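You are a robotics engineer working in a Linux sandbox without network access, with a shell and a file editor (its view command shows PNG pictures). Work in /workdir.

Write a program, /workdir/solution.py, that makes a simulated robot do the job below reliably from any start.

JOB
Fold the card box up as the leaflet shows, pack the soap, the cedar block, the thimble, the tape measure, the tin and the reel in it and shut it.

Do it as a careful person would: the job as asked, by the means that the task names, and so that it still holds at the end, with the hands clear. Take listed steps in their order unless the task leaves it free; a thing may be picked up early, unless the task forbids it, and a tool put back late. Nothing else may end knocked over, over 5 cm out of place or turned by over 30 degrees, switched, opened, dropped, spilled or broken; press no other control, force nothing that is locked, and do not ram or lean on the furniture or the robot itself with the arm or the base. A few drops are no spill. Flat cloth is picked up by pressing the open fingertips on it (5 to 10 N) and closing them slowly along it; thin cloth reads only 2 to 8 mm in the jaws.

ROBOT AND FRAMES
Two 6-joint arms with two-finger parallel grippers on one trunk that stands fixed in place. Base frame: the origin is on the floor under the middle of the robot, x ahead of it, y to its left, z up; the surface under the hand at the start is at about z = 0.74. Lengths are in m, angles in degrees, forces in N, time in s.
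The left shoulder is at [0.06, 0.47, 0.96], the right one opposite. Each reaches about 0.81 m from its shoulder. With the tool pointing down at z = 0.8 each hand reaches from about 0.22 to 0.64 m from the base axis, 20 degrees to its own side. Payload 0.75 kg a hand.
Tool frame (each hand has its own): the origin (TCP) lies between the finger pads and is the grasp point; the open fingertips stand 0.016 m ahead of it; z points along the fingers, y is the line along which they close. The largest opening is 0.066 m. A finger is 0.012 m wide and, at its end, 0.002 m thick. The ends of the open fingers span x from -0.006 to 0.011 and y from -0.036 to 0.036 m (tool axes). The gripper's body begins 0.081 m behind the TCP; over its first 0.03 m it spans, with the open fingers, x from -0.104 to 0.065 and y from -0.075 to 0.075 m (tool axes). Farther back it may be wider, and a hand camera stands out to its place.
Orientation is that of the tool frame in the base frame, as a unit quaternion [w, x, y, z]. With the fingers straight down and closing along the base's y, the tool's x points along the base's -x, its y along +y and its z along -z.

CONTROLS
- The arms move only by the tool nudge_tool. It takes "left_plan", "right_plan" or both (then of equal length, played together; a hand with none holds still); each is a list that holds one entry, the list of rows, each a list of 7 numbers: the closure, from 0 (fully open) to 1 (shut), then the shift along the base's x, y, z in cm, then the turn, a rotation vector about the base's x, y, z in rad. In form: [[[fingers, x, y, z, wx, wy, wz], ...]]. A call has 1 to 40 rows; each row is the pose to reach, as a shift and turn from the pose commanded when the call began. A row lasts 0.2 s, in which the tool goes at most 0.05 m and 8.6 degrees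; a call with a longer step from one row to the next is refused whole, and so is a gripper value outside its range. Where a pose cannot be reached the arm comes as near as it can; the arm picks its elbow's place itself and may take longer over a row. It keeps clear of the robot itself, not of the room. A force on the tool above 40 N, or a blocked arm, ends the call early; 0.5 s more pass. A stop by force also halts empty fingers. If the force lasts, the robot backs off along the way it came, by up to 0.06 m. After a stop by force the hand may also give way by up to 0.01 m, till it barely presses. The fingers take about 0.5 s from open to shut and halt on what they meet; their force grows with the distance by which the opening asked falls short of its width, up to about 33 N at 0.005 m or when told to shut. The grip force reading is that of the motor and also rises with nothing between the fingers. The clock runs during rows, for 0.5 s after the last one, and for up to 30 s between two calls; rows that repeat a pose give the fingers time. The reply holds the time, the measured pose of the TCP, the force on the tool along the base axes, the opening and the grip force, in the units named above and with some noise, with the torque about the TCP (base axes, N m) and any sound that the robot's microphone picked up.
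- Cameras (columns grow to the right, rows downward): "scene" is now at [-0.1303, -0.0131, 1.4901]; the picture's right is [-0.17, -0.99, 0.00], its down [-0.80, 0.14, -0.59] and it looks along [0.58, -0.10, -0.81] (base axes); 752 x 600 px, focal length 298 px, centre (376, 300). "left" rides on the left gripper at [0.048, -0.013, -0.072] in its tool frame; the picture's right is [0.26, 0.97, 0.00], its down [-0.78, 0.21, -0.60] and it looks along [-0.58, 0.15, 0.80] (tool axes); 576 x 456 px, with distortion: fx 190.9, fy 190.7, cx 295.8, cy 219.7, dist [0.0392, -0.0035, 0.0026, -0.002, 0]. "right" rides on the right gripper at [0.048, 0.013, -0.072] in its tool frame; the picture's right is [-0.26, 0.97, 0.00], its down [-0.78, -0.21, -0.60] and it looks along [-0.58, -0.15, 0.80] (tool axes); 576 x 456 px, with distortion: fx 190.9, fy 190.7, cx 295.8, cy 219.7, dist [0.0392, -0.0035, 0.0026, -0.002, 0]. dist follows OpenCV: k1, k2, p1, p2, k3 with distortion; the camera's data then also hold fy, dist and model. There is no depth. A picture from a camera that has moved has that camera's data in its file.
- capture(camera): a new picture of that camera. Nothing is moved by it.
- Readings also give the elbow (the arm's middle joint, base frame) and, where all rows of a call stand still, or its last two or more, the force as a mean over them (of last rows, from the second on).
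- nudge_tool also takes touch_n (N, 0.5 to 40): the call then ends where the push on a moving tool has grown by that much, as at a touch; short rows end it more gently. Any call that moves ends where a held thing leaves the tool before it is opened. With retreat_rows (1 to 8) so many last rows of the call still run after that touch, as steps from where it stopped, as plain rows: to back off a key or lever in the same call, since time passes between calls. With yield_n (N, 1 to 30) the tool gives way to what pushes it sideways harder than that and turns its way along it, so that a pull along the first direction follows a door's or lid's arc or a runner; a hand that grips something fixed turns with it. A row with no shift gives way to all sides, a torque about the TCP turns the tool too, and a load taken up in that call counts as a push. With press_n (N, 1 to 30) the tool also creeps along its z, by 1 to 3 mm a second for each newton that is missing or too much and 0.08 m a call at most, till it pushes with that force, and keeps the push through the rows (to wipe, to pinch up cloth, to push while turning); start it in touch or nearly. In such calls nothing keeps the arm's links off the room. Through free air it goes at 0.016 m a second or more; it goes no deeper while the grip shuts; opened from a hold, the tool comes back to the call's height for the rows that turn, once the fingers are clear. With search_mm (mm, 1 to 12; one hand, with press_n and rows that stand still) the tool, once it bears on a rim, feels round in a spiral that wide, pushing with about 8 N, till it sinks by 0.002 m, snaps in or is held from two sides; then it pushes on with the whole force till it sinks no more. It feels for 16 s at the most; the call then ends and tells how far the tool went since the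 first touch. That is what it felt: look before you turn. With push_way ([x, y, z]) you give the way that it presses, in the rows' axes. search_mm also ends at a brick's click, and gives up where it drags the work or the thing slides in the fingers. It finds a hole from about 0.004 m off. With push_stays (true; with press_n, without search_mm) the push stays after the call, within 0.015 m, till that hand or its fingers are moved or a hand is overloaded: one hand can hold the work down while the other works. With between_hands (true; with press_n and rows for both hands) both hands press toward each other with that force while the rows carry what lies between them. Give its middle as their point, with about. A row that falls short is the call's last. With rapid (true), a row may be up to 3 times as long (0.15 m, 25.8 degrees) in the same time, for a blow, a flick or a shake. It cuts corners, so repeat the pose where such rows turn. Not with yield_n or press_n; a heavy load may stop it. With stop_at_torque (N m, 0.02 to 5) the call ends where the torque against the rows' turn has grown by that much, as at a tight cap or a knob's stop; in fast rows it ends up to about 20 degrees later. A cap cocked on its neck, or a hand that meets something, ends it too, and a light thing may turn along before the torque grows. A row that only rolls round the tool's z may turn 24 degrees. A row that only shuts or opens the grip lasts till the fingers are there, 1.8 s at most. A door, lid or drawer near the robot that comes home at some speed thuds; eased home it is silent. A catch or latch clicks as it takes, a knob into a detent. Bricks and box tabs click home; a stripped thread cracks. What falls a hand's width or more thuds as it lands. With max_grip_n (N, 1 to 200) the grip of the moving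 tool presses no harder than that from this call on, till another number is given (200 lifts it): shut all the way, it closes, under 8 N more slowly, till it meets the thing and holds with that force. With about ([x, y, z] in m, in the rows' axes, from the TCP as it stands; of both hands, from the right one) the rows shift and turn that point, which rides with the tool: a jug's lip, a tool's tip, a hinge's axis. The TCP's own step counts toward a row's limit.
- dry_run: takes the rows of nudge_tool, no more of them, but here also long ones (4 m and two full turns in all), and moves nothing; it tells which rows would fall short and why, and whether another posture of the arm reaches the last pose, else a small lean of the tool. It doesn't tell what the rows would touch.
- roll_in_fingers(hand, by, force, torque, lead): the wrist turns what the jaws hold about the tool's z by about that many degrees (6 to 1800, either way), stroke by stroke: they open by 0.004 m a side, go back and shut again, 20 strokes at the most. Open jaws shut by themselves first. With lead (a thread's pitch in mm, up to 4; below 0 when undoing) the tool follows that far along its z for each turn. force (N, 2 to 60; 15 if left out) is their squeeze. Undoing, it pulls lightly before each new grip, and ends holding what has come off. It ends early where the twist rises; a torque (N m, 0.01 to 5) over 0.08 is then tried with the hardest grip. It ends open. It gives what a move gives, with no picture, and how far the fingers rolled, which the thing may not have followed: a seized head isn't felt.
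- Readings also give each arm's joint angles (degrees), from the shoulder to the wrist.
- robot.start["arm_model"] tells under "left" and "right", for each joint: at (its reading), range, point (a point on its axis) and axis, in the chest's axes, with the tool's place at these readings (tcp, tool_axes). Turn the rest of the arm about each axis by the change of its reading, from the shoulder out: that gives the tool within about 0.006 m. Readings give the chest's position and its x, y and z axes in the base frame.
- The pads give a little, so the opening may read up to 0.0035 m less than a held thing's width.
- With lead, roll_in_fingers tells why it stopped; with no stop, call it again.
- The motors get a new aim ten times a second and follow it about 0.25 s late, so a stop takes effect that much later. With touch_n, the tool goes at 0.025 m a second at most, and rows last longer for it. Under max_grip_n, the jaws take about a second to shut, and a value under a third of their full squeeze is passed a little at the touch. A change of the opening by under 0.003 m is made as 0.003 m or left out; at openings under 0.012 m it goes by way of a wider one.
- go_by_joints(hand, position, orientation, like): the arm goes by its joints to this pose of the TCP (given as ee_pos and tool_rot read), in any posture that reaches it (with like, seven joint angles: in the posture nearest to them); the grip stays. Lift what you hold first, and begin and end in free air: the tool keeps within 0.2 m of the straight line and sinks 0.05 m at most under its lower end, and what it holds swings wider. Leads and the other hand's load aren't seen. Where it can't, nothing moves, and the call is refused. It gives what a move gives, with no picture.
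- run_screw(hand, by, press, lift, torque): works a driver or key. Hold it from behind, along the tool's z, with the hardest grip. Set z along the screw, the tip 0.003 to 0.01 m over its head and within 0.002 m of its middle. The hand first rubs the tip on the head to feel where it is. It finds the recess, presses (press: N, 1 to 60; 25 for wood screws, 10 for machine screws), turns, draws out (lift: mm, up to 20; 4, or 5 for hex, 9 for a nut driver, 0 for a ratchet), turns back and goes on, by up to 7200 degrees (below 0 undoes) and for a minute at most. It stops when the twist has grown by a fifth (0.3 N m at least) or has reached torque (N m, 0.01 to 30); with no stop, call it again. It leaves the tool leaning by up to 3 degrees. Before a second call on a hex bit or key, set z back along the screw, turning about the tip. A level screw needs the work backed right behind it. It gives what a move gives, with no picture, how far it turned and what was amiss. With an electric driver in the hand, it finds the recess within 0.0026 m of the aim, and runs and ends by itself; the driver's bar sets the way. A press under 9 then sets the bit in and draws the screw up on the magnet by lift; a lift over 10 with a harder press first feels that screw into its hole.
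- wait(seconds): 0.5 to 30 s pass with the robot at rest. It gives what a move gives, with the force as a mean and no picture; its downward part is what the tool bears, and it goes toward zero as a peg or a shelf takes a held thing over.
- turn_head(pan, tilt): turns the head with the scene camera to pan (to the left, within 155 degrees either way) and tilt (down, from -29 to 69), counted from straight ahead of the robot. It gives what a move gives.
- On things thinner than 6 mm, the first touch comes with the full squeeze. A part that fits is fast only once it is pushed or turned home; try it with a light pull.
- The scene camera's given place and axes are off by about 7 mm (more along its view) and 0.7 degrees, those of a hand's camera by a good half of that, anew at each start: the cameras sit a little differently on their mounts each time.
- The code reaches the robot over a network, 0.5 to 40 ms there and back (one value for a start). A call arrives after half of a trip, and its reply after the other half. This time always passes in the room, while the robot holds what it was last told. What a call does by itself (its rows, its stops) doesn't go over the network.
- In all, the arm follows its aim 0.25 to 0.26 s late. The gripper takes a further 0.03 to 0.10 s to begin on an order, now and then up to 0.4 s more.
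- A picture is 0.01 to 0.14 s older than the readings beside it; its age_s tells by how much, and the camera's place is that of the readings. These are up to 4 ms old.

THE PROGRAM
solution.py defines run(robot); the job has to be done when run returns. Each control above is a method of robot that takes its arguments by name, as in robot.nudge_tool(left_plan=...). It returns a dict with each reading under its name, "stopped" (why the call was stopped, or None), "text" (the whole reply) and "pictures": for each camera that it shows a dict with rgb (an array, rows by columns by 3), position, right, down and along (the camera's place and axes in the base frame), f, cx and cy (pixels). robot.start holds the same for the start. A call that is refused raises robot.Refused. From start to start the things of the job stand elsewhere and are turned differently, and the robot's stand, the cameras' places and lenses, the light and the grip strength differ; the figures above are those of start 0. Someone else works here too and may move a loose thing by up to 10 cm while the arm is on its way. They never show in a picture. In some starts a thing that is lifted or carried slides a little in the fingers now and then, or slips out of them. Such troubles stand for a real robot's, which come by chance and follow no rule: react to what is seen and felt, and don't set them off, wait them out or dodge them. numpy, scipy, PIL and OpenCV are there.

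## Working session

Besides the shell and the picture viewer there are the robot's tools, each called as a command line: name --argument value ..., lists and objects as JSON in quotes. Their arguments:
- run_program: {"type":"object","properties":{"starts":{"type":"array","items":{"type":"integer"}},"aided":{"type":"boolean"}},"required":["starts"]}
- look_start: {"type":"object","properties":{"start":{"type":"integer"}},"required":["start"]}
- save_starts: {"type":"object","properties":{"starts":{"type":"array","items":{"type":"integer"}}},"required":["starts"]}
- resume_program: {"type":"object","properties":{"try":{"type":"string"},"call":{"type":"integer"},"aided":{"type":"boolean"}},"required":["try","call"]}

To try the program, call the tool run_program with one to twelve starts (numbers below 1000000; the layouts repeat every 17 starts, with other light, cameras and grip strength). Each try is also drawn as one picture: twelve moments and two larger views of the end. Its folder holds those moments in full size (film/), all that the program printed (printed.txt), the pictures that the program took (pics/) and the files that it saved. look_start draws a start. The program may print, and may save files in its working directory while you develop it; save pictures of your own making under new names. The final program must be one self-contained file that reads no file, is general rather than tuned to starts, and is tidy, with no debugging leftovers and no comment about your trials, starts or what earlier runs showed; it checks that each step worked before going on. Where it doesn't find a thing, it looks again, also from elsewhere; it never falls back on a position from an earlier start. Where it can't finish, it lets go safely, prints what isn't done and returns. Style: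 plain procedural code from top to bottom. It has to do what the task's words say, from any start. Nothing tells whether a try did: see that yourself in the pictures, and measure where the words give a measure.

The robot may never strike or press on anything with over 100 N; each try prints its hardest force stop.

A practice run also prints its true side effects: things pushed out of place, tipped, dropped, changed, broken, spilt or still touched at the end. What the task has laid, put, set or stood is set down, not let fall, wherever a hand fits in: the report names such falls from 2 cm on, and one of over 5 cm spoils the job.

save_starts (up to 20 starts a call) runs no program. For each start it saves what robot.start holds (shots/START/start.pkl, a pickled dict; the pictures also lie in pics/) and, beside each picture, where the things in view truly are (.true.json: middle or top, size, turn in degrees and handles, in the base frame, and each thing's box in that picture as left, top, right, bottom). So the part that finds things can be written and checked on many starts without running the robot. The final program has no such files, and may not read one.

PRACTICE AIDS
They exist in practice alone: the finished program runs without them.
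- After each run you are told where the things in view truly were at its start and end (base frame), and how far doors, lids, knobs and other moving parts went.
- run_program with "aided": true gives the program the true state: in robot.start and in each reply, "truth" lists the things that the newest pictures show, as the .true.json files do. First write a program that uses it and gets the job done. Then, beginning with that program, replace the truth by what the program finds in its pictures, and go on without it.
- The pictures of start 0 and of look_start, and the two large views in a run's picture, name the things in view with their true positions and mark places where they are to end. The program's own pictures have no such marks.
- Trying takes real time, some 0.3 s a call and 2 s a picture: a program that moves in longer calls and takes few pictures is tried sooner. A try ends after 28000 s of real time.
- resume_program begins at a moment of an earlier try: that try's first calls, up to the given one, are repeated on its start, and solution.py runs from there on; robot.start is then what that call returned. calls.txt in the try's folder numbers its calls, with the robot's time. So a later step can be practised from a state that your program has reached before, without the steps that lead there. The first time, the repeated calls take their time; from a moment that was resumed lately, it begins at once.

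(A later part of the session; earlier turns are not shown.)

```bash
cd /workdir && ls src dev && wc -l src/*.py
```

```text
dev:
8_lid_old.py
cal1.py
cal2.py
ctl.py
dvv.py
e.py
e1.py
e2.py
e3.py
e4.py
e5.py
e6.py
e7.py
e8.py
e9.py
ed.py
fin.sh
fing.py
fing2.py
fold.py
hook.py
jobs.py
kin.py
kinlib.py
l.sh
l2.sh
lay.pkl
leaf.png
lib0.py
lid.py
log.txt
lookt.py
m1.py
m2.py
m3.py
m4.py
m_all.py
mean.npy
mk.sh
mock.py
model.py
off.py
pn.py
pv.py
pw.py
raw.py
rect.py
region.py
rs.py
sag.py
seat.py
sheet.py
sheet0.png
sheet1.png
sim.py
snap.py
st.py
st_wings.py
stop.py
t.py
top.py
tv.py
v.png
x.py

src:
1_arms.py
2_sight.py
3_table.py
4_about.py
5_things.py
6_holding.py
7_folding.py
8_lid.py
9_main.py
  251 src/1_arms.py
  377 src/2_sight.py
  116 src/3_table.py
  132 src/4_about.py
  174 src/5_things.py
  170 src/6_holding.py
  229 src/7_folding.py
  246 src/8_lid.py
   89 src/9_main.py
 1784 total
```

```bash
cd /workdir && cat src/1_arms.py src/4_about.py
```

```text
"""Folds the card box as its leaflet shows, packs the six things and shuts the lid.

Box frame: origin in the middle of the floor, x toward the robot ("near"), y toward
the lid, z up.  The "front" hand works at the front wall, the "lid" hand at the lid.
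"""
import re

import cv2
import numpy as np
from scipy.ndimage import gaussian_filter1d
from scipy.spatial.transform import Rotation

S = {}  # everything the program has learnt so far
X, Y, UP = np.eye(3)
NONE = np.zeros(3)
TABLE = 0.74
SIDE = {'left': 1, 'right': -1}
OTHER = {'left': 'right', 'right': 'left'}
OPEN = 0.066
TIP = np.array([0.003, 0, 0.016])
BODY = np.array([[x, y, z] for x in (-.104, .065) for y in (-.075, .075) for z in (-.097, -.127)])
LIMITS = np.radians([[-175, 175], [-104, 70], [2, 178], [-175, 175], [-105, 126], [-175, 175]])
FRICTION = np.radians([.30, .62, .47, .19, .14, .26])
STIFFNESS = np.array([80, 290, 245, 28, 70, 15.])


# ---------------------------------------------------------------- geometry

def unit(v):
    return np.asarray(v, float) / np.linalg.norm(v, axis=-1, keepdims=True)


def cs(degrees):
    return np.cos(np.radians(degrees)), np.sin(np.radians(degrees))


def wrap(angle):
    return (angle + np.pi) % (2 * np.pi) - np.pi


def rot(vector):
    return cv2.Rodrigues(np.asarray(vector, float))[0]


def rotvec(matrix):
    return Rotation.from_matrix(matrix).as_rotvec()


def frame(z, x):
    """Tool axes with the fingers along z and the camera's side toward x."""
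    z = unit(z)
    x = unit(x - z * np.dot(x, z))
    return np.column_stack([x, np.cross(z, x), z])


def chain(hand, q):
    """TCP, tool axes, joint places and joint axes of an arm at the joint angles q."""
    s = SIDE[hand]
    waist = rot(-s * q[0] * UP)
    fore = waist @ rot((q[1] + q[2]) * Y)
    rolled = fore @ rot(-s * q[3] * UP)
    tool = rolled @ rot(q[4] * Y) @ rot(-s * q[5] * UP)
    shoulder = np.array([.06, .47 * s, .96])
    elbow = shoulder + waist @ rot(q[1] * Y) @ [.05955, 0, .3]
    wrist = elbow + .3 * fore[:, 2]
    places = np.array([shoulder, shoulder, elbow, wrist, wrist, wrist])
    axes = np.array([-s * UP, waist[:, 1], waist[:, 1], -s * fore[:, 2], rolled[:, 1], -s * tool[:, 2]])
    return wrist + .1998 * tool[:, 2], tool, places, axes


def inverse(hand, tip, tool, near):
    """Joint angles that put the fingertips at tip, with the wrist posture of near."""
    s = SIDE[hand]
    wrist = tip - tool @ TIP - .1998 * tool[:, 2] - [.06, .47 * s, .96]
    upper, lean, span = np.hypot(.05955, .3), np.arctan2(.05955, .3), np.linalg.norm(wrist)
    if not .1 < span < upper + .3:
        return None
    q0 = -s * np.arctan2(wrist[1], wrist[0])
    q1 = np.arccos(wrist[2] / span) - np.arccos((upper**2 + span**2 - .09) / (2 * upper * span)) - lean
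    q2 = np.arccos((span**2 - upper**2 - .09) / (.6 * upper)) + lean
    m = (rot(-s * q0 * UP) @ rot((q1 + q2) * Y)).T @ tool
    q = np.array([q0, q1, q2, -s * np.arctan2(m[1, 2], m[0, 2]), np.arccos(np.clip(m[2, 2], -1, 1)),
                  -s * np.arctan2(m[2, 1], -m[2, 0])])
    if abs(wrap(q[3] - near[3])) > np.pi / 2:
        q[3:] = wrap(q[3] + np.pi), -q[4], wrap(q[5] + np.pi)
    return q


# ---------------------------------------------------------------- arms
# A pose is (fingertip, tool axes, closure, push); None keeps a value.  The soft joints
# are commanded beyond the pose by their sag, their friction and the wanted push.

def call(name, **arguments):
    try:
        reply = getattr(S['robot'], name)(**arguments)
    except S['robot'].Refused as refusal:
        raise RuntimeError(f'{name} refused: {refusal}')
    if 'left_ee_pos' in reply:
        S['reply'] = reply
    S['clicks'] += sum(line.count('click') for line in reply['text'].split('\n') if line.startswith('heard'))
    return reply


def reading(hand):
    w, x, y, z = S['reply'][hand + '_tool_rot']
    return np.array(S['reply'][hand + '_ee_pos']), Rotation.from_quat([x, y, z, w]).as_matrix()


def joints(hand):
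    coarse = np.radians(np.delete(S['reply'][hand + '_joint angles'], 2))
    tcp, tool = reading(hand)
    fine = inverse(hand, tcp + tool @ TIP, tool, coarse)
    return coarse if fine is None or np.abs(fine - coarse).max() > .01 else fine


def here(hand):
    tcp, tool = chain(hand, joints(hand) + S['state'][hand])[:2]
    return tcp + tool @ TIP, tool


def width(hand):
    return S['reply'][hand + '_grip_width']


def closure(opening):
    return float(np.clip(1 - opening / OPEN, 0, 1))


def solve(hand, tip, tool, near):
    q = inverse(hand, tip, tool, near)
    if q is None:
        raise RuntimeError(f'the {hand} hand cannot reach {np.round(tip, 3)}')
    return q - S['state'][hand]


def command(hand, q, push):
    tcp, tool, places, axes = chain(hand, q)
    wrist_load = axes @ np.cross(UP, tool[:, 2])
    upper, fore = np.sin(q[1] + .196), np.sin(q[1] + q[2])
    sag = np.radians([0, .88 * upper + .62 * fore, .6 * fore, 0, 0, 0] + wrist_load * [0, .17, .1, .48, .28, 0])
    load = np.cross(axes, tcp + tool @ TIP - places) @ push / STIFFNESS
    aim = q - sag + load + FRICTION * S['way'][hand] + S['trim'][hand]
    if np.any(aim < LIMITS[:, 0] + .02) or np.any(aim > LIMITS[:, 1] - .02):
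        raise RuntimeError(f'a joint of the {hand} arm is at its end')
    return aim


def drive(hand, aim):
    tcp, tool = chain(hand, aim)[:2]
    x, y, z, w = Rotation.from_matrix(tool).as_quat().tolist()
    reply = call('go_by_joints', hand=hand, position=tcp.tolist(), orientation=[w, x, y, z],
                 like=np.degrees(np.insert(aim, 2, 0)).tolist())
    S['sent'][hand] = aim
    return reply


def jump(hand, tip, tool, near=np.zeros(6)):
    """Goes through free air by the joints."""
    q = solve(hand, tip, tool, near)
    S['way'][hand], S['trim'][hand] = np.zeros(6), np.zeros(6)
    reply = drive(hand, command(hand, q, NONE))
    if reply['stopped']:
        resume(hand)
        raise RuntimeError(reply['stopped'])
    S['q'][hand], S['aim'][hand] = q, (tip, tool, S['aim'][hand][2], NONE)


def resume(hand):
    """Takes the place where the hand has come to rest as its aim."""
    S['q'][hand], S['way'][hand], S['trim'][hand] = joints(hand), np.zeros(6), np.zeros(6)
    S['aim'][hand] = *here(hand), S['aim'][hand][2], NONE
    S['sent'][hand] = joints(hand)
    drive(hand, command(hand, S['q'][hand], NONE))


def play(rows, loaded=False, **options):
    """Plays rows of (joint command, closure); with loaded, losing the held thing is an error."""
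    done = 0
    while done < len(next(iter(rows.values()))):
        plans = {}
        for hand in rows:
            tcp, tool = chain(hand, S['sent'][hand])[:2]
            plan = []
            for aim, grip in rows[hand][done:done + 40]:
                place, axes = chain(hand, aim)[:2]
                plan.append([float(grip), *(100 * (place - tcp)).tolist(), *rotvec(axes @ tool.T).tolist()])
            plans[hand + '_plan'], S['sent'][hand] = [plan], aim
        reply = call('nudge_tool', **plans, **options)
        stop = reply['stopped'] or ''
        if 'left the tool' in stop and not loaded:
            done += int(re.search(r'row (\d+)', stop).group(1))
            for hand in rows:
                drive(hand, rows[hand][done - 1][0])
        elif stop or 'out of reach' in reply['text']:
            for hand in rows:
                resume(hand)
            raise RuntimeError(stop or 'a hand fell short of its way')
        else:
            done += 40


def move(paths, step=.02, turn=6, hold=0, **options):
    """Moves one or both hands through their lists of poses, by step and turn a row at most."""
    rows = {hand: [] for hand in paths}
    aims, q = dict(S['aim']), dict(S['q'])
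    for i in range(max(map(len, paths.values()))):
        goals, count = {}, 1
        for hand, path in paths.items():
            pose = (*path[min(i, len(path) - 1)], None, None, None, None)
            old = aims[hand]
            new = goals[hand] = tuple(a if b is None else b for a, b in zip(old, pose))
            count = max(count, np.linalg.norm(new[0] - old[0]) / step, np.linalg.norm(new[3] - old[3]) / 4,
                        np.degrees(np.linalg.norm(rotvec(new[1] @ old[1].T))) / turn)
        for hand, new in goals.items():
            old = aims[hand]
            twist = rotvec(new[1] @ old[1].T)
            for t in np.linspace(0, 1, int(count - 1e-6) + 2)[1:]:
                tip, grip, push = (old[k] + t * (new[k] - old[k]) for k in (0, 2, 3))
                last, q[hand] = q[hand], solve(hand, tip, rot(t * twist) @ old[1], q[hand])
                S['way'][hand] = np.clip(S['way'][hand] + (q[hand] - last) / .002, -1, 1)
                rows[hand].append((command(hand, q[hand], push), grip))
            aims[hand] = new
    S['aim'], S['q'] = aims, q
    play({hand: path + path[-1:] * hold for hand, path in rows.items()}, **options)


def go(hand, tip=None, tool=None, grip=None, push=None, **options):
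    move({hand: [(tip, tool, grip, push)]}, **options)


def bear_down(hand, press):
    """Presses on something that does not give way, against the whole friction of the joints."""
    tcp, _, places, axes = chain(hand, S['q'][hand])
    S['way'][hand] = np.clip(np.cross(axes, tcp - places) @ (-press * UP) / (FRICTION * STIFFNESS), -1, 1)
    go(hand, push=-press * UP)


def settle(hand, within=.0015):
    """Works off what the joints' friction has left between the hand and its aim."""
    for _ in range(4):
        if np.linalg.norm(here(hand)[0] - S['aim'][hand][0]) < within:
            break
        error = S['q'][hand] - joints(hand)
        off = np.abs(error) > np.radians([.08, .08, .1, .3, .25, .6])
        back = off & (error * S['way'][hand] < np.abs(error) / 2)
        S['way'][hand] = np.where(back, np.sign(error), S['way'][hand])
        S['trim'][hand] = np.clip(S['trim'][hand] + error * (off & ~back), -FRICTION, FRICTION)
        play({hand: [(command(hand, S['q'][hand], S['aim'][hand][3]), S['aim'][hand][2])]})
    S['trim'][hand] = S['trim'][hand] / 2


# ---------------------------------------------------------------- getting about

def clear_height():
    """How high over the table the fingertips travel, given how tall the box is."""
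    if 'pose' not in S['state']:
        return .17
    return max(.13, np.einsum('pj,pkj->pk', placements(S['state'])[:, 2], CORNERS).max() - TABLE + .035)


def way_up(hand, pose, straight):
    """Two poses over this one: straight up, and at travelling height drawn toward the shoulder."""
    tip, tool = pose[:2]
    more = max(0, TABLE + clear_height() - tip[2] - straight)
    inward = unit([.06 - tip[0], .47 * SIDE[hand] - tip[1], 0])
    return [(tip + straight * UP, tool), (tip + (straight + more) * UP + .3 * more * inward, tool)]


def posture(hand, poses, twists=(0, np.pi)):
    """Joint angles from which the arm can go through these poses clear of the furniture, or None."""
    for twist in twists:
        path = [np.array([0, 0, 0, twist, 0, 0])]
        for tip, tool, *_ in poses:
            q = inverse(hand, tip, tool, path[-1])
            if q is None:
                break
            q, (x, y, z) = q - S['state'][hand], (tip + BODY @ tool.T).T
            if (np.any(q < LIMITS[:, 0] + .07) or np.any(q > LIMITS[:, 1] - .07) or abs(q[4]) < .22
                    or (len(path) > 1 and (np.abs(q - path[-1]).max() > 2 or q[4] * path[-1][4] < 0))
                    or q[2] < .38 or z.min() < TABLE + .004 or np.any((x < .195) & (z < .85))
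                    or np.any((x > S['leaflet'] + .2 * (z - TABLE) - .005) & (np.abs(y) < .25))):
                break
            path.append(q)
        else:
            return path[1]
    return None


def leave(hand, straight=.04):
    """Lets go of any push and lifts the hand to travelling height."""
    tip = S['aim'][hand][0]
    if tip[2] < TABLE + clear_height() - .005:
        straight = min(straight, TABLE + clear_height() - tip[2])
        low, high = way_up(hand, S['aim'][hand], straight)
        path = [(tip + .005 * UP, None, None, NONE), low, high]
        move({hand: path if posture(hand, [high], S['q'][hand][3:4]) is not None else path[:2]}, step=.03)


def arrive(hand, pose, near, straight):
    """Comes to a halt this far straight over the pose."""
    low, high = way_up(hand, pose, straight)
    leave(hand)
    jump(hand, *high, near)
    move({hand: [(*high, pose[2]), low]}, step=.03)


def reachable(hand, options, poses, straight):
    """The options whose poses the arm can reach from above and leave again, each with the posture for it."""
    for option in options:
        path = poses(option)
        near = posture(hand, way_up(hand, path[0], straight)[::-1] + path + way_up(hand, path[-1], .04)[:1])
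        if near is not None:
            yield option, near


def choose(hand, options, poses, straight=.05):
    for choice in reachable(hand, options, poses, straight):
        return choice
    raise RuntimeError(f'the {hand} hand finds no way to reach its work')


def approach(hand, options, poses, gap=0, straight=.05):
    """Takes the hand to gap over the start of a path, which a look from nearby corrects; returns that path."""
    option, near = choose(hand, options, poses, straight)
    arrive(hand, poses(option)[0], near, straight)
    before = S['state']['pose']
    look([hand])
    if np.linalg.norm((S['state']['pose'] - before)[:2]) > .015:
        raise RuntimeError('the box has moved')
    path = poses(option)
    go(hand, path[0][0] + gap * UP, path[0][1])
    settle(hand)
    return path


def stand_back(hand):
    """Takes the hand out of the scene camera's view of the table."""
    tip = here(hand)[0]
    if tip[2] < 1.03 or abs(tip[1]) < .45:
        leave(hand)
        jump(hand, np.array([.33, .5 * SIDE[hand], 1.06]), frame(-UP, -X))


def overview():
    for hand in SIDE:
        stand_back(hand)
    return take('scene')


def unfitted():
    """The state before any picture: all creases flat, no errors in the joint readings or the cameras' mounts."""
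    return {**dict.fromkeys(CREASES, 0.), **{key: np.zeros(6) for key in (*SIDE, 'left mount', 'right mount', 'scene mount')}}


def calibrate():
    """Finds the blank, and from views of it how the cameras and the joint readings are off."""
    S['state'] = unfitted()
    for hand in SIDE:
        resume(hand)
    for pan, tilt in ((0, 50), (8, 56), (-8, 44)):
        call('turn_head', pan=pan, tilt=tilt)
        views = [overview()]
        if find_blank(views[0]):
            break
    else:
        raise RuntimeError('the blank was not found')
    for hand, s in SIDE.items():
        for tip, fingers, side in (((.36, .16, .90), (.2, -.5, -1), (-1, 0, 0)), ((.40, .07, .87), (0, -.5, -1), (0, 1, 0)),
                                   ((.42, .10, .88), (0, -.8, -1), (1, 1.2, 0)), ((.40, .14, .85), (0, -1.2, -1), (0, 1, 0)),
                                   ((.33, .02, .88), (.6, -.4, -1), (-1, 0, 0))):
            jump(hand, np.multiply(tip, [1, s, 1]), frame(np.multiply(fingers, [1, s, 1]), np.multiply(side, [1, s, 1])))
            views.append(take(hand))
        S['state'][hand + ' mount'] = finger_mount(views[-5:])
        stand_back(hand)
    arm = np.radians([1, .5, .5, 3, 3, 3])
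    for reaches in ((35, 25, 15, 10, 6, 4, 3), (50, 35, 20, 12, 6, 4, 3)):
        refine(views, {'pose': [.02, .02, 3], 'left': arm, 'right': arm, 'scene mount': SCENE_SLACK}, reaches)
        if min(matched([view]) for view in views) > .5:
            survey(views[0])
            return True
    raise RuntimeError('the cameras do not agree on the blank')
```

```bash
cd /workdir && cat src/5_things.py
```

```text
# ---------------------------------------------------------------- moving the things

def spot_things(view):
    """Notes where the scene picture shows the things that are not packed yet."""
    for name in THINGS:
        spot = None if name in S['packed'] else locate(name, view)
        if spot is not None:
            S['spots'][name] = spot
        else:
            S['spots'].pop(name, None)


def seek(name):
    """Looks for a thing on the table with the scene camera, or else with the hands' cameras; tells whether it is there."""
    if name in S['spots']:
        return True
    spot_things(overview())
    for hand, s in SIDE.items():
        for x, y in ((.40, .36), (.52, .36), (.48, .12), (.27, .30)):
            if name not in S['spots']:
                leave(hand)
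                jump(hand, np.array([x, s * y, TABLE + clear_height() + .03]), frame(np.array([.3, -s * .2, -1]), -X))
                spot = locate(name, take(hand), np.array([x + .07, s * y]))
                if spot is not None:
                    S['spots'][name] = spot
        stand_back(hand)
    return name in S['spots']


def find(name):
    if not seek(name):
        raise RuntimeError(f'the {name} was not found')


def room(name, point):
    """How far a point of the table is from the other things."""
    return min([np.linalg.norm(spot[:2] - point[:2]) - .55 * THINGS[other][0]
                for other, spot in S['spots'].items() if other != name], default=1)


def grasps(name, spot):
    """Ways to take a thing, the best first: tool axes, the width taken and the jaws' direction in degrees."""
    length, breadth, _, is_round, _ = THINGS[name]
    ways = [(breadth, a) for a in range(0, 180, 15)] if is_round else [(breadth, spot[2] + 90), (length, spot[2])]
    found = []
    for span, angle in ways:
        jaws = np.array([*cs(angle), 0])
        gap = min(room(name, spot + s * jaws * min(OPEN, span + .026) / 2) for s in (1, -1))
        for tilt in (0, 10, -10, 20, -20, 30, -30, 38, -38, 45, -45, 52, -52):
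            fingers = np.cross(jaws, UP) * cs(tilt)[1] - UP * cs(tilt)[0]
            cost = abs(tilt) + abs(angle - 90) / 30 + 50 * (span > breadth) + 6000 * max(0, .018 - gap)
            found += [(cost, frame(fingers, s * np.cross(jaws, fingers)), span, angle) for s in (1, -1)]
    return [way[1:] for way in sorted(found, key=lambda way: way[0])]


def parking_places(name, hand):
    """Free places beside the working area, the nearest first."""
    ends = S['ends'][0] + .045, S['ends'][1] - .045
    places = [np.array([x, y, TABLE]) for x in np.arange(max(.29, S['edge'] + .05), .63, .015)
              for y in SIDE[hand] * np.array([.40, .425, .45, .48]) if ends[0] < y < ends[1]]
    return sorted((p for p in places if room(name, p) > .055), key=lambda p: np.linalg.norm(p[:2] - S['spots'][name][:2]))


def route(start, end):
    """Points from over start to over end, as low as the box lets a thing and the hand pass."""
    rim = np.einsum('nij,nj->ni', placements(S['state'])[RIM_PANEL, :3], RIM_POINT)
    points = np.linspace(start, end, 12)
    relief = np.interp(np.abs(rim[:, 1] - points[:, 1:2]), [.06, .08, .13, .2], [0, .07, .07, .3])
    points[:, 2] = np.maximum(TABLE + .03, (rim[:, 2] + .028 - relief).max(1))
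    return points


def carrying_path(name, tool, turn, points, place):
    """Poses from over the thing down to it, along the points and down to its place."""
    low = (.004 if name == 'tape measure' else .006) * UP + .005 * abs(tool[2, 0]) * UP + .004 * tool[:, 2] * [1, 1, 0]
    start, turns = np.array([*points[0, :2], TABLE]) + low, [rot(t * turn * UP) for t in np.linspace(0, 1, len(points))]
    across = [(point + turned @ low, turned @ tool) for point, turned in zip(points, turns)]
    return [(start - .07 * tool[:, 2], tool), (start, tool)] + across + [(place + turns[-1] @ low, across[-1][1])]


def plan_carry(name, hand, places, line, fits=None):
    """A path to one of the places, where the thing lies along line (degrees), with the width taken and
    the arm's posture, or None.  If fits is given, it has to approve of the hand's axes at the place."""
    spot = np.array([*S['spots'][name][:2], TABLE])
    routes = [route(spot, place) for place in places]
    for tool, span, angle in grasps(name, S['spots'][name]):
        lengthwise = span > THINGS[name][1]
        if (fits and lengthwise) or posture(hand, carrying_path(name, tool, 0, spot[None] + .03 * UP, spot)) is None:
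            continue
        aligned = wrap(2 * np.radians(line + 90 * (not lengthwise) - angle)) / 2
        for turn in [aligned, aligned - np.pi * np.sign(aligned)] + ([] if fits else [0, .6, -.6, 1.2, -1.2]):
            if fits and not fits(rot(turn * UP) @ tool):
                continue
            for points, place in zip(routes, places):
                path = carrying_path(name, tool, turn, points, place)
                near = posture(hand, way_up(hand, path[0], .02)[::-1] + path + way_up(hand, path[-1], .06))
                if near is not None:
                    return path, span, near
    return None


def pick(name, hand, planner):
    """Takes a thing where the hand's camera last saw it and brings it over its place; returns the tip's place there."""
    plan = planner()
    for attempt in range(4):
        if plan is None:
            return None
        expected, (path, span, near) = S['spots'].pop(name), plan
        arrive(hand, (*path[0], closure(span + .026)), near, .02)
        spot = locate(name, take(hand), expected)
        if spot is None:
            raise RuntimeError(f'the {name} is not where it was seen')
        S['spots'][name], shift = spot, (spot - expected) * [1, 1, 0]
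        if attempt and np.linalg.norm(shift) < .005:
            path = [(tip + shift * (i < 3), tool) for i, (tip, tool) in enumerate(path)]
            break
        plan = planner()
        if plan and np.linalg.norm(shift) < .02 and np.abs(plan[2] - near).max() < .5:
            path, span, _ = plan
            break
    else:
        raise RuntimeError(f'the {name} is not seen twice at one place')
    move({hand: [path[0], (path[1][0] - .02 * path[1][1][:, 2],)]}, step=.015)
    settle(hand)
    go(hand, path[1][0], step=.008)
    go(hand, grip=1., hold=2, max_grip_n=10)
    del S['spots'][name]
    if not -.007 < width(hand) - span < .008:
        raise RuntimeError(f'the {name} is not in the fingers')
    S['holding'] = hand
    S['on_the_way'].add(name)
    move({hand: path[2:-1]}, loaded=True)
    return path[-1][0]


def put(name, hand, tip):
    """Sets down what the hand holds."""
    move({hand: [(np.array([*tip[:2], S['aim'][hand][0][2]]),), (tip + .024 * UP,)]}, step=.012, loaded=True)
    settle(hand)
    go(hand, tip, push=-1.5 * UP, step=.004, hold=1)
    status(hand, 'put ' + name)
    if width(hand) < THINGS[name][1] - .008:
        raise RuntimeError(f'the {name} has slipped out')
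    go(hand, grip=closure(width(hand) + .011), push=NONE, hold=2)
    S['holding'] = None
    S['on_the_way'].remove(name)
    leave(hand, .06)


def nearest_hand(name):
    return 'left' if S['spots'][name][1] > 0 else 'right'


def set_aside(name):
    find(name)
    hand = nearest_hand(name)
    tip = pick(name, hand, lambda: plan_carry(name, hand, parking_places(name, hand)[:30:2], 0))
    if tip is None:
        raise RuntimeError(f'the {name} is out of reach')
    put(name, hand, tip)
    S['spots'][name] = np.array([*tip[:2], 0])


def clear_table():
    """Sets aside what stands where the box is to be folded; tells whether there was nothing left to move."""
    spot_things(overview())
    for name in THINGS:
        find(name)
    in_the_way = [name for name, (x, y, _) in S['spots'].items() if abs(y) < .365 and x < max(.67, S['edge'] + .38)]
    for name in in_the_way:
        set_aside(name)
    return not in_the_way
```

```bash
cd /workdir && cat src/8_lid.py src/9_main.py
```

```text
# ---------------------------------------------------------------- folding: lid, wings and flap

def raise_lid():
    """The front hand tips the card up, so that the lid hand can get under the flap and raise back wall and lid."""
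    hand, holder = S['lid'], S['front']

    def pose(back, lid, reach, slope):
        (axes, origin), (c, s) = panel('lid', {'back': back, 'lid': lid}), cs(slope)
        return grip(axes @ [0, reach, 0] + origin + .002 * UP, -Y * c - UP * s, UP * c - Y * s, .06, X)

    def poses(slope):
        return ([pose(start, 0, .36, slope), pose(start, 0, .303, slope)]
                + [pose(a, 0, np.interp(a, [0, 30], [.303, .28]), slope) for a in np.linspace(start + 3, 90, 30)]
                + [pose(90, a, .28, slope) for a in (8, 16, 24, 32, 14)]
                + [pose(a, 12, .28, slope) for a in np.linspace(85, 40, 8)] + [pose(38, 10, .36, slope)])

    start = max(0, S['state']['back'] - 6)
    tow(.41, .085, 0)
    path = approach(hand, (45, 40, 50), poses, .002)
    move({holder: [wall_pose(90, UP, .04 * (start < 5))]}, step=.004)
    move({hand: path[1:2]}, step=.008)
    press_wall(90, 12)
    move({hand: path[2:-10]})
    call('wait', seconds=10)
    move({hand: path[-10:]})
    S['state'].update(back=44, lid=14)
    watch('back', 'lid')


def bend_wing(name):
    """Takes a wing by its faces and turns it in."""
    hand, s, start, peak = S['lid'], np.sign(CREASES[name][1][0]), S['state'][name], 150

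    def poses(option):
        lean, more = option

        def pose(angle, opening=0, back_off=0, more=more):
            axes, origin = panel(name, {name: angle, 'back': S['state']['back'] + more * min(1, (angle - start) / 40)})
            c, t = cs(np.interp(angle, [0, 110], [lean, 32]))
            fingers = -axes[:, 1] * c - s * axes[:, 0] * t
            point = axes @ [s * .1207, .248, CARD / 2] + origin - back_off * fingers
            return grip(point, fingers, axes[:, 2], opening, -s * axes[:, 0], NONE, 0)

        return ([pose(start, .04, .05), pose(start, .04), pose(start)] + [pose(a) for a in np.linspace(start, peak, 21)]
                + [pose(a) for a in np.linspace(peak, .62 * peak, 6)] + [pose(.62 * peak, .04, d, 0) for d in (0, .06)])

    path = present([(lean, more) for more in (15, 5) for lean in (10, 20, 0)], poses, .03)
    take_panel(path[1], path[2])
    move({hand: path[3:24]})
    call('wait', seconds=12)
    move({hand: path[24:30]})
    move({hand: path[30:31]}, hold=2)
    move({hand: path[31:]})
    S['state'][name] = 86
    watch(name, 'back', 'lid', 'flap')


def take_panel(around, shut):
    hand = S['lid']
    move({hand: [around]})
    settle(hand)
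    move({hand: [shut]}, hold=3, max_grip_n=200)
    status(hand, 'panel taken')
    if not .0008 < width(hand) < .006:
        raise RuntimeError('the panel is not in the fingers')


def squeeze_wing(name):
    """Squeezes a bent wing flat on the lid, so that it stays leaning inward."""
    hand, s, start, peak = S['lid'], np.sign(CREASES[name][1][0]), S['state'][name], 172

    def poses(lean):
        axes, origin = panel('lid', {})

        def pose(angle, gap=0, back_off=0):
            c, t = cs((180 - angle) / 2)
            middle = -s * X * c + axes[:, 2] * t
            fingers = -axes[:, 1] * cs(lean)[0] + middle * cs(lean)[1]
            point = axes @ [s * .0917, .24, CARD / 2] + origin + .022 * c * middle - back_off * fingers
            return grip(point, fingers, s * X * t + axes[:, 2] * c, .054 * t + .003 * c + gap, -middle, 2.5 * middle * (gap == 0), 0)

        return ([pose(start, .024, .07), pose(start, .024), pose(start)] + [pose(a) for a in np.linspace(start, peak, 15)]
                + [pose(a) for a in np.linspace(peak, 100, 5)] + [pose(100, .028), pose(100, .028, .07)])

    path = present((28, 25, 31, 35, 22), poses, .03)
    move({hand: path[1:2]})
    settle(hand)
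    move({hand: path[2:18]}, max_grip_n=200)
    call('wait', seconds=12)
    status(hand, 'squeezed')
    move({hand: path[18:]})
    S['state'][name] = 97
    watch(name, 'back', 'lid')


def bend_flap():
    """Takes the flap by its faces and turns it in."""
    hand, peak = S['lid'], 108
    back, lid, start = (S['state'][name] for name in ('back', 'lid', 'flap'))

    def poses(option):
        lean, low = option

        def pose(angle, opening=0, back_off=0, less=max(0, back + lid - low)):
            lowered = less * np.clip((angle - start - 20) / 80, 0, 1)
            axes, origin = panel('flap', {'flap': angle, 'back': back - .6 * lowered, 'lid': lid - .4 * lowered})
            c, s = cs(lean)
            fingers = -axes[:, 1] * c - X * s
            point = axes @ [.02, .2968, CARD / 2] + origin - back_off * fingers
            return grip(point, fingers, axes[:, 2], opening, X * c - axes[:, 1] * s, NONE, 0)

        return ([pose(start, .04, .04), pose(start, .04), pose(start)] + [pose(a) for a in np.linspace(start, peak, 15)]
                + [pose(a) for a in np.linspace(peak, .6 * peak, 6)] + [pose(.6 * peak, .05, d, 0) for d in (0, .05)])

    path = present([(lean, low) for low in (20, 10) for lean in (10, 20, 30, 0)], poses, .03)
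    take_panel(path[1], path[2])
    move({hand: path[3:18]})
    call('wait', seconds=12)
    move({hand: path[18:24]})
    move({hand: path[24:25]}, hold=2)
    move({hand: path[25:]})
    S['state'].update(flap=60, back=min(back, 26))
    stand_back(hand)
    watch('flap', 'back', 'lid')


# ---------------------------------------------------------------- packing and shutting

# each thing's place along the box's x, and the side of the robot on which its row lies
SLOTS = {'soap': (-.051, 'left'), 'reel': (.009, 'left'), 'tin': (.059, 'left'),
         'cedar block': (-.051, 'right'), 'tape measure': (.013, 'right'), 'thimble': (.065, 'right')}


def place_box():
    tow(.40, 0, 0)
    let_go(S['front'])
    spot_things(overview())
    return True


def pack(name):
    """Lays a thing in its place in the box, clear of where wings and flap will come."""
    x, row = SLOTS[name]
    slot = x, -.023 if row == S['front'] else .034, CARD

    def fits(tool):
        lean = -tool[:, 2] @ toward(X)
        return abs(lean) < .36 and abs(x + .047 * lean) < .074

    if name in S['on_the_way'] and not seek(name):
        print(f'The {name} left the fingers on its way and is not on the table: it is taken to lie in the box.')
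        S['packed'].append(name)
        return True
    find(name)
    hand, planned = nearest_hand(name), at(*slot)
    line = np.degrees(np.arctan2(*toward(X)[1::-1]))
    stand_back(OTHER[hand])
    tip = pick(name, hand, lambda: plan_carry(name, hand, [planned], line, fits))
    if tip is None:
        return set_aside(name)
    look([hand])
    put(name, hand, tip + at(*slot) - planned)
    S['packed'].append(name)
    return True


def lower_lid():
    """The lid hand brings the lid over, while the front hand braces the box on its front wall.
    It ends astride the lid's crease: one finger holds the lid down, the other backs the box."""
    hand, helper = S['lid'], S['front']
    back, lid = S['state']['back'], min(S['state']['lid'], 55)

    def braces(slope):
        return [slanted(y, z, slope, .01, -press * UP)
                for y, z, press in ((-.095, .05, 0), (-.083, .05, 0), (-.083, .0425, 0), (-.083, .0425, 16))]

    def poses(option):
        def pose(back, lid, push, gap=0):
            (axes, origin), turn = panel('lid', {'back': back, 'lid': lid}), back + lid
            c, s = cs(np.interp(turn, [37, 100, 130, 156], [option[0], 38, 55, 57]))
            point = axes @ [0, .1297 + np.interp(turn, [95, 138], [.135, .055]), -.001 - gap] + origin
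            return grip(point, -Y * c - UP * s, Y * s - UP * c, np.interp(turn, [60, 100], [.03, OPEN]), option[1] * X, axes[:, 2] * push)

        start = pose(back, S['state']['lid'], 0, .015)
        return ([(start[0] + toward(.08 * Y) * (back + lid < 100), *start[1:]), start]
                + [pose(a, lid + 8, 1) for a in np.linspace(back, 86, 7)]
                + [pose(a, b, 2) for a, b in np.linspace((86, lid + 10), (88, 68), 16)])

    move({helper: approach(helper, (45, 52, 38), braces, .006, .07)[1:]}, step=.004)
    path = approach(hand, [(slope, side) for side in (1, -1) for slope in (20, 28, 14)], poses, 0, .1)
    move({hand: path[:9]})
    move({hand: path[9:]}, step=.008)
    S['state'].update(back=89, lid=66)
    go(helper, push=NONE)


def shut_lid():
    """The front hand tucks the flap in with its lower finger and presses the lid home with the upper one.
    The flap's spring against the inner wall keeps the lid shut."""
    hand, backer = S['front'], S['lid']

    def on(name, place, lid, flap=90, gap=0):
        axes, origin = panel(name, {'back': 89, 'lid': lid, 'flap': flap})
        return axes @ [0, place, -gap] + origin

    def fork(low, high, push=NONE):
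        return grip(low, np.cross(high - low, X), high - low, np.linalg.norm(high - low), X, push)

    def tuck(lid, flap, push, gap=0):
        low = on('flap', .308, lid, flap, gap + .001)
        return fork(low, low + [0, .036, .0174], push * Y)

    overview()
    lower_lid()
    status(hand, 'lowered')
    move({hand: [slanted(-.097, .05, 45, .01), slanted(-.14, .07, 48, .01)]}, step=.008)
    look(SIDE, ['lid', 'flap'])
    lid, flap = S['state']['lid'], S['state']['flap']
    over = tuck(lid, flap, 0, .02)
    move({hand: [(over[0] - toward(.075 * Y), *over[1:]), over]}, step=.01)
    settle(hand)
    status(hand, 'over')
    move({hand: [tuck(lid, flap, 0), tuck(max(lid, 68), flap + 4, .5)]}, step=.004)
    status(hand, 'near')
    path = [tuck(*terms) for terms in np.linspace((max(lid, 68), flap + 8, 1.5), (73, 108, 5), 9)]
    path += [fork(np.array([0, -.065, .058]), on('lid', .255, lid), 5 * Y - press * UP) for lid, press in ((77, 1), (81, 3))]
    answer = [(None, None, None, toward(-push * (Y + .35 * UP))) for push in np.minimum(np.linspace(3.5, 10, 11), 8.5)]
    move({hand: path[:9], backer: answer[:9]}, step=.003)
    status(hand, 'steered')
    move({hand: path[9:], backer: answer[9:]}, step=.003, hold=2)
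    status(hand, 'entered')
    move({hand: [fork(np.array([0, -.096, .057]), on('lid', .26, 82), -UP)], backer: [(None, None, None, toward(-2 * Y))]}, step=.004)
    status(hand, 'alone')
    move({hand: [fork(np.array([0, -.098, .03]), on('lid', .262, 92), -3 * UP)]}, step=.003)
    S['state'].update(back=89, lid=91, flap=88)
    call('wait', seconds=15)
    status(hand, 'held')
    leave(backer, .08)
    stand_back(backer)
    status(hand, 'down')
    go(hand, S['aim'][hand][0] + toward([0, -.005, .025]), push=NONE, step=.003)
    status(hand, 'lifted')
    go(hand, S['aim'][hand][0] + toward([0, -.07, .04]))
    watch('lid', 'back', 'flap')


# ---------------------------------------------------------------- the job

TROUBLES = RuntimeError, ValueError, cv2.error


def begin(robot):
    S.clear()
    S.update(robot=robot, reply=robot.start, clicks=0, tint={}, mounts={}, sent={}, q={}, way={}, trim={}, state=unfitted(),
             spots={}, packed=[], on_the_way=set(), holding=None, pins={}, clamp=None, troubles=0,
             aim={hand: (None, None, 0., NONE) for hand in SIDE})


def withdraw(hand):
    """Sets down what the hand holds, opens it and draws it back the way its fingers point."""
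    tip, tool = here(hand)
    if tip[2] > TABLE + clear_height() - .02 and S['holding'] != hand:
        return
    try:
        if S['holding'] == hand and width(hand) > .008:
            go(hand, tip * [1, 1, 0] + (TABLE + .006) * UP, tool, step=.005, touch_n=6)
    except RuntimeError:
        pass
    for retreat in (.05 * tool[:, 2], -.04 * UP, NONE):
        try:
            tip = here(hand)[0]
            go(hand, tip, tool, closure(width(hand) + .016), NONE, hold=2)
            go(hand, tip - retreat, step=.01)
            return leave(hand)
        except RuntimeError:
            resume(hand)


def hands_off():
    """Takes both hands off the work, the one that holds the box last."""
    holders = [*S['pins'], *(S['clamp'] or [])]
    for hand in sorted(SIDE, key=lambda hand: hand in holders):
        withdraw(hand)
    S.update(holding=None, pins={}, clamp=None)
    for hand in SIDE:
        stand_back(hand)


def achieve(step, *arguments, angles={}):
    """Repeats a step till it tells of success or the creases have at least these angles."""
    name, troubled, S['troubles'] = ' '.join([step.__name__.replace('_', ' '), *arguments]), False, 0
    for tries_left in range(6, -1, -1):
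        try:
            if troubled:
                hands_off()
                if step is not calibrate:
                    watch(*angles)
                troubled = False
            if angles and all(S['state'][crease] >= angle for crease, angle in angles.items()):
                return
            if tries_left and step(*arguments):
                return
        except TROUBLES as trouble:
            print(f'{name}: {trouble}')
            troubled, S['troubles'] = True, S['troubles'] + 1
    raise RuntimeError(name)


def run(robot):
    begin(robot)
    try:
        achieve(calibrate)
        achieve(clear_table)
        for end in ENDS:
            achieve(fold_side, end, angles={end + ' side': 69})
        for ear in ('near back ear', 'far back ear', 'near front ear', 'far front ear'):
            achieve(fold_ear, ear, angles={ear: 70})
        achieve(fold_front, angles={'front': 35})
        achieve(roll_wall, angles={'front': 80, 'inner': 60})
        achieve(raise_lid, angles={'back': 30})
        for wing in ('near wing', 'far wing'):
            achieve(bend_wing, wing, angles={wing: 70})
            achieve(squeeze_wing, wing, angles={wing: 92})
        achieve(bend_flap, angles={'flap': 45})
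        achieve(place_box)
        for name in SLOTS:
            achieve(pack, name)
        achieve(shut_lid, angles={'lid': 84, 'back': 83})
        print('The box is folded, packed and shut.')
    except RuntimeError as step:
        print(f'Not done: "{step}" and the steps after it.  Packed: {", ".join(S["packed"]) or "nothing"}.')
    try:
        hands_off()
    except TROUBLES as trouble:
        print(f'The hands are not back at rest: {trouble}')
```

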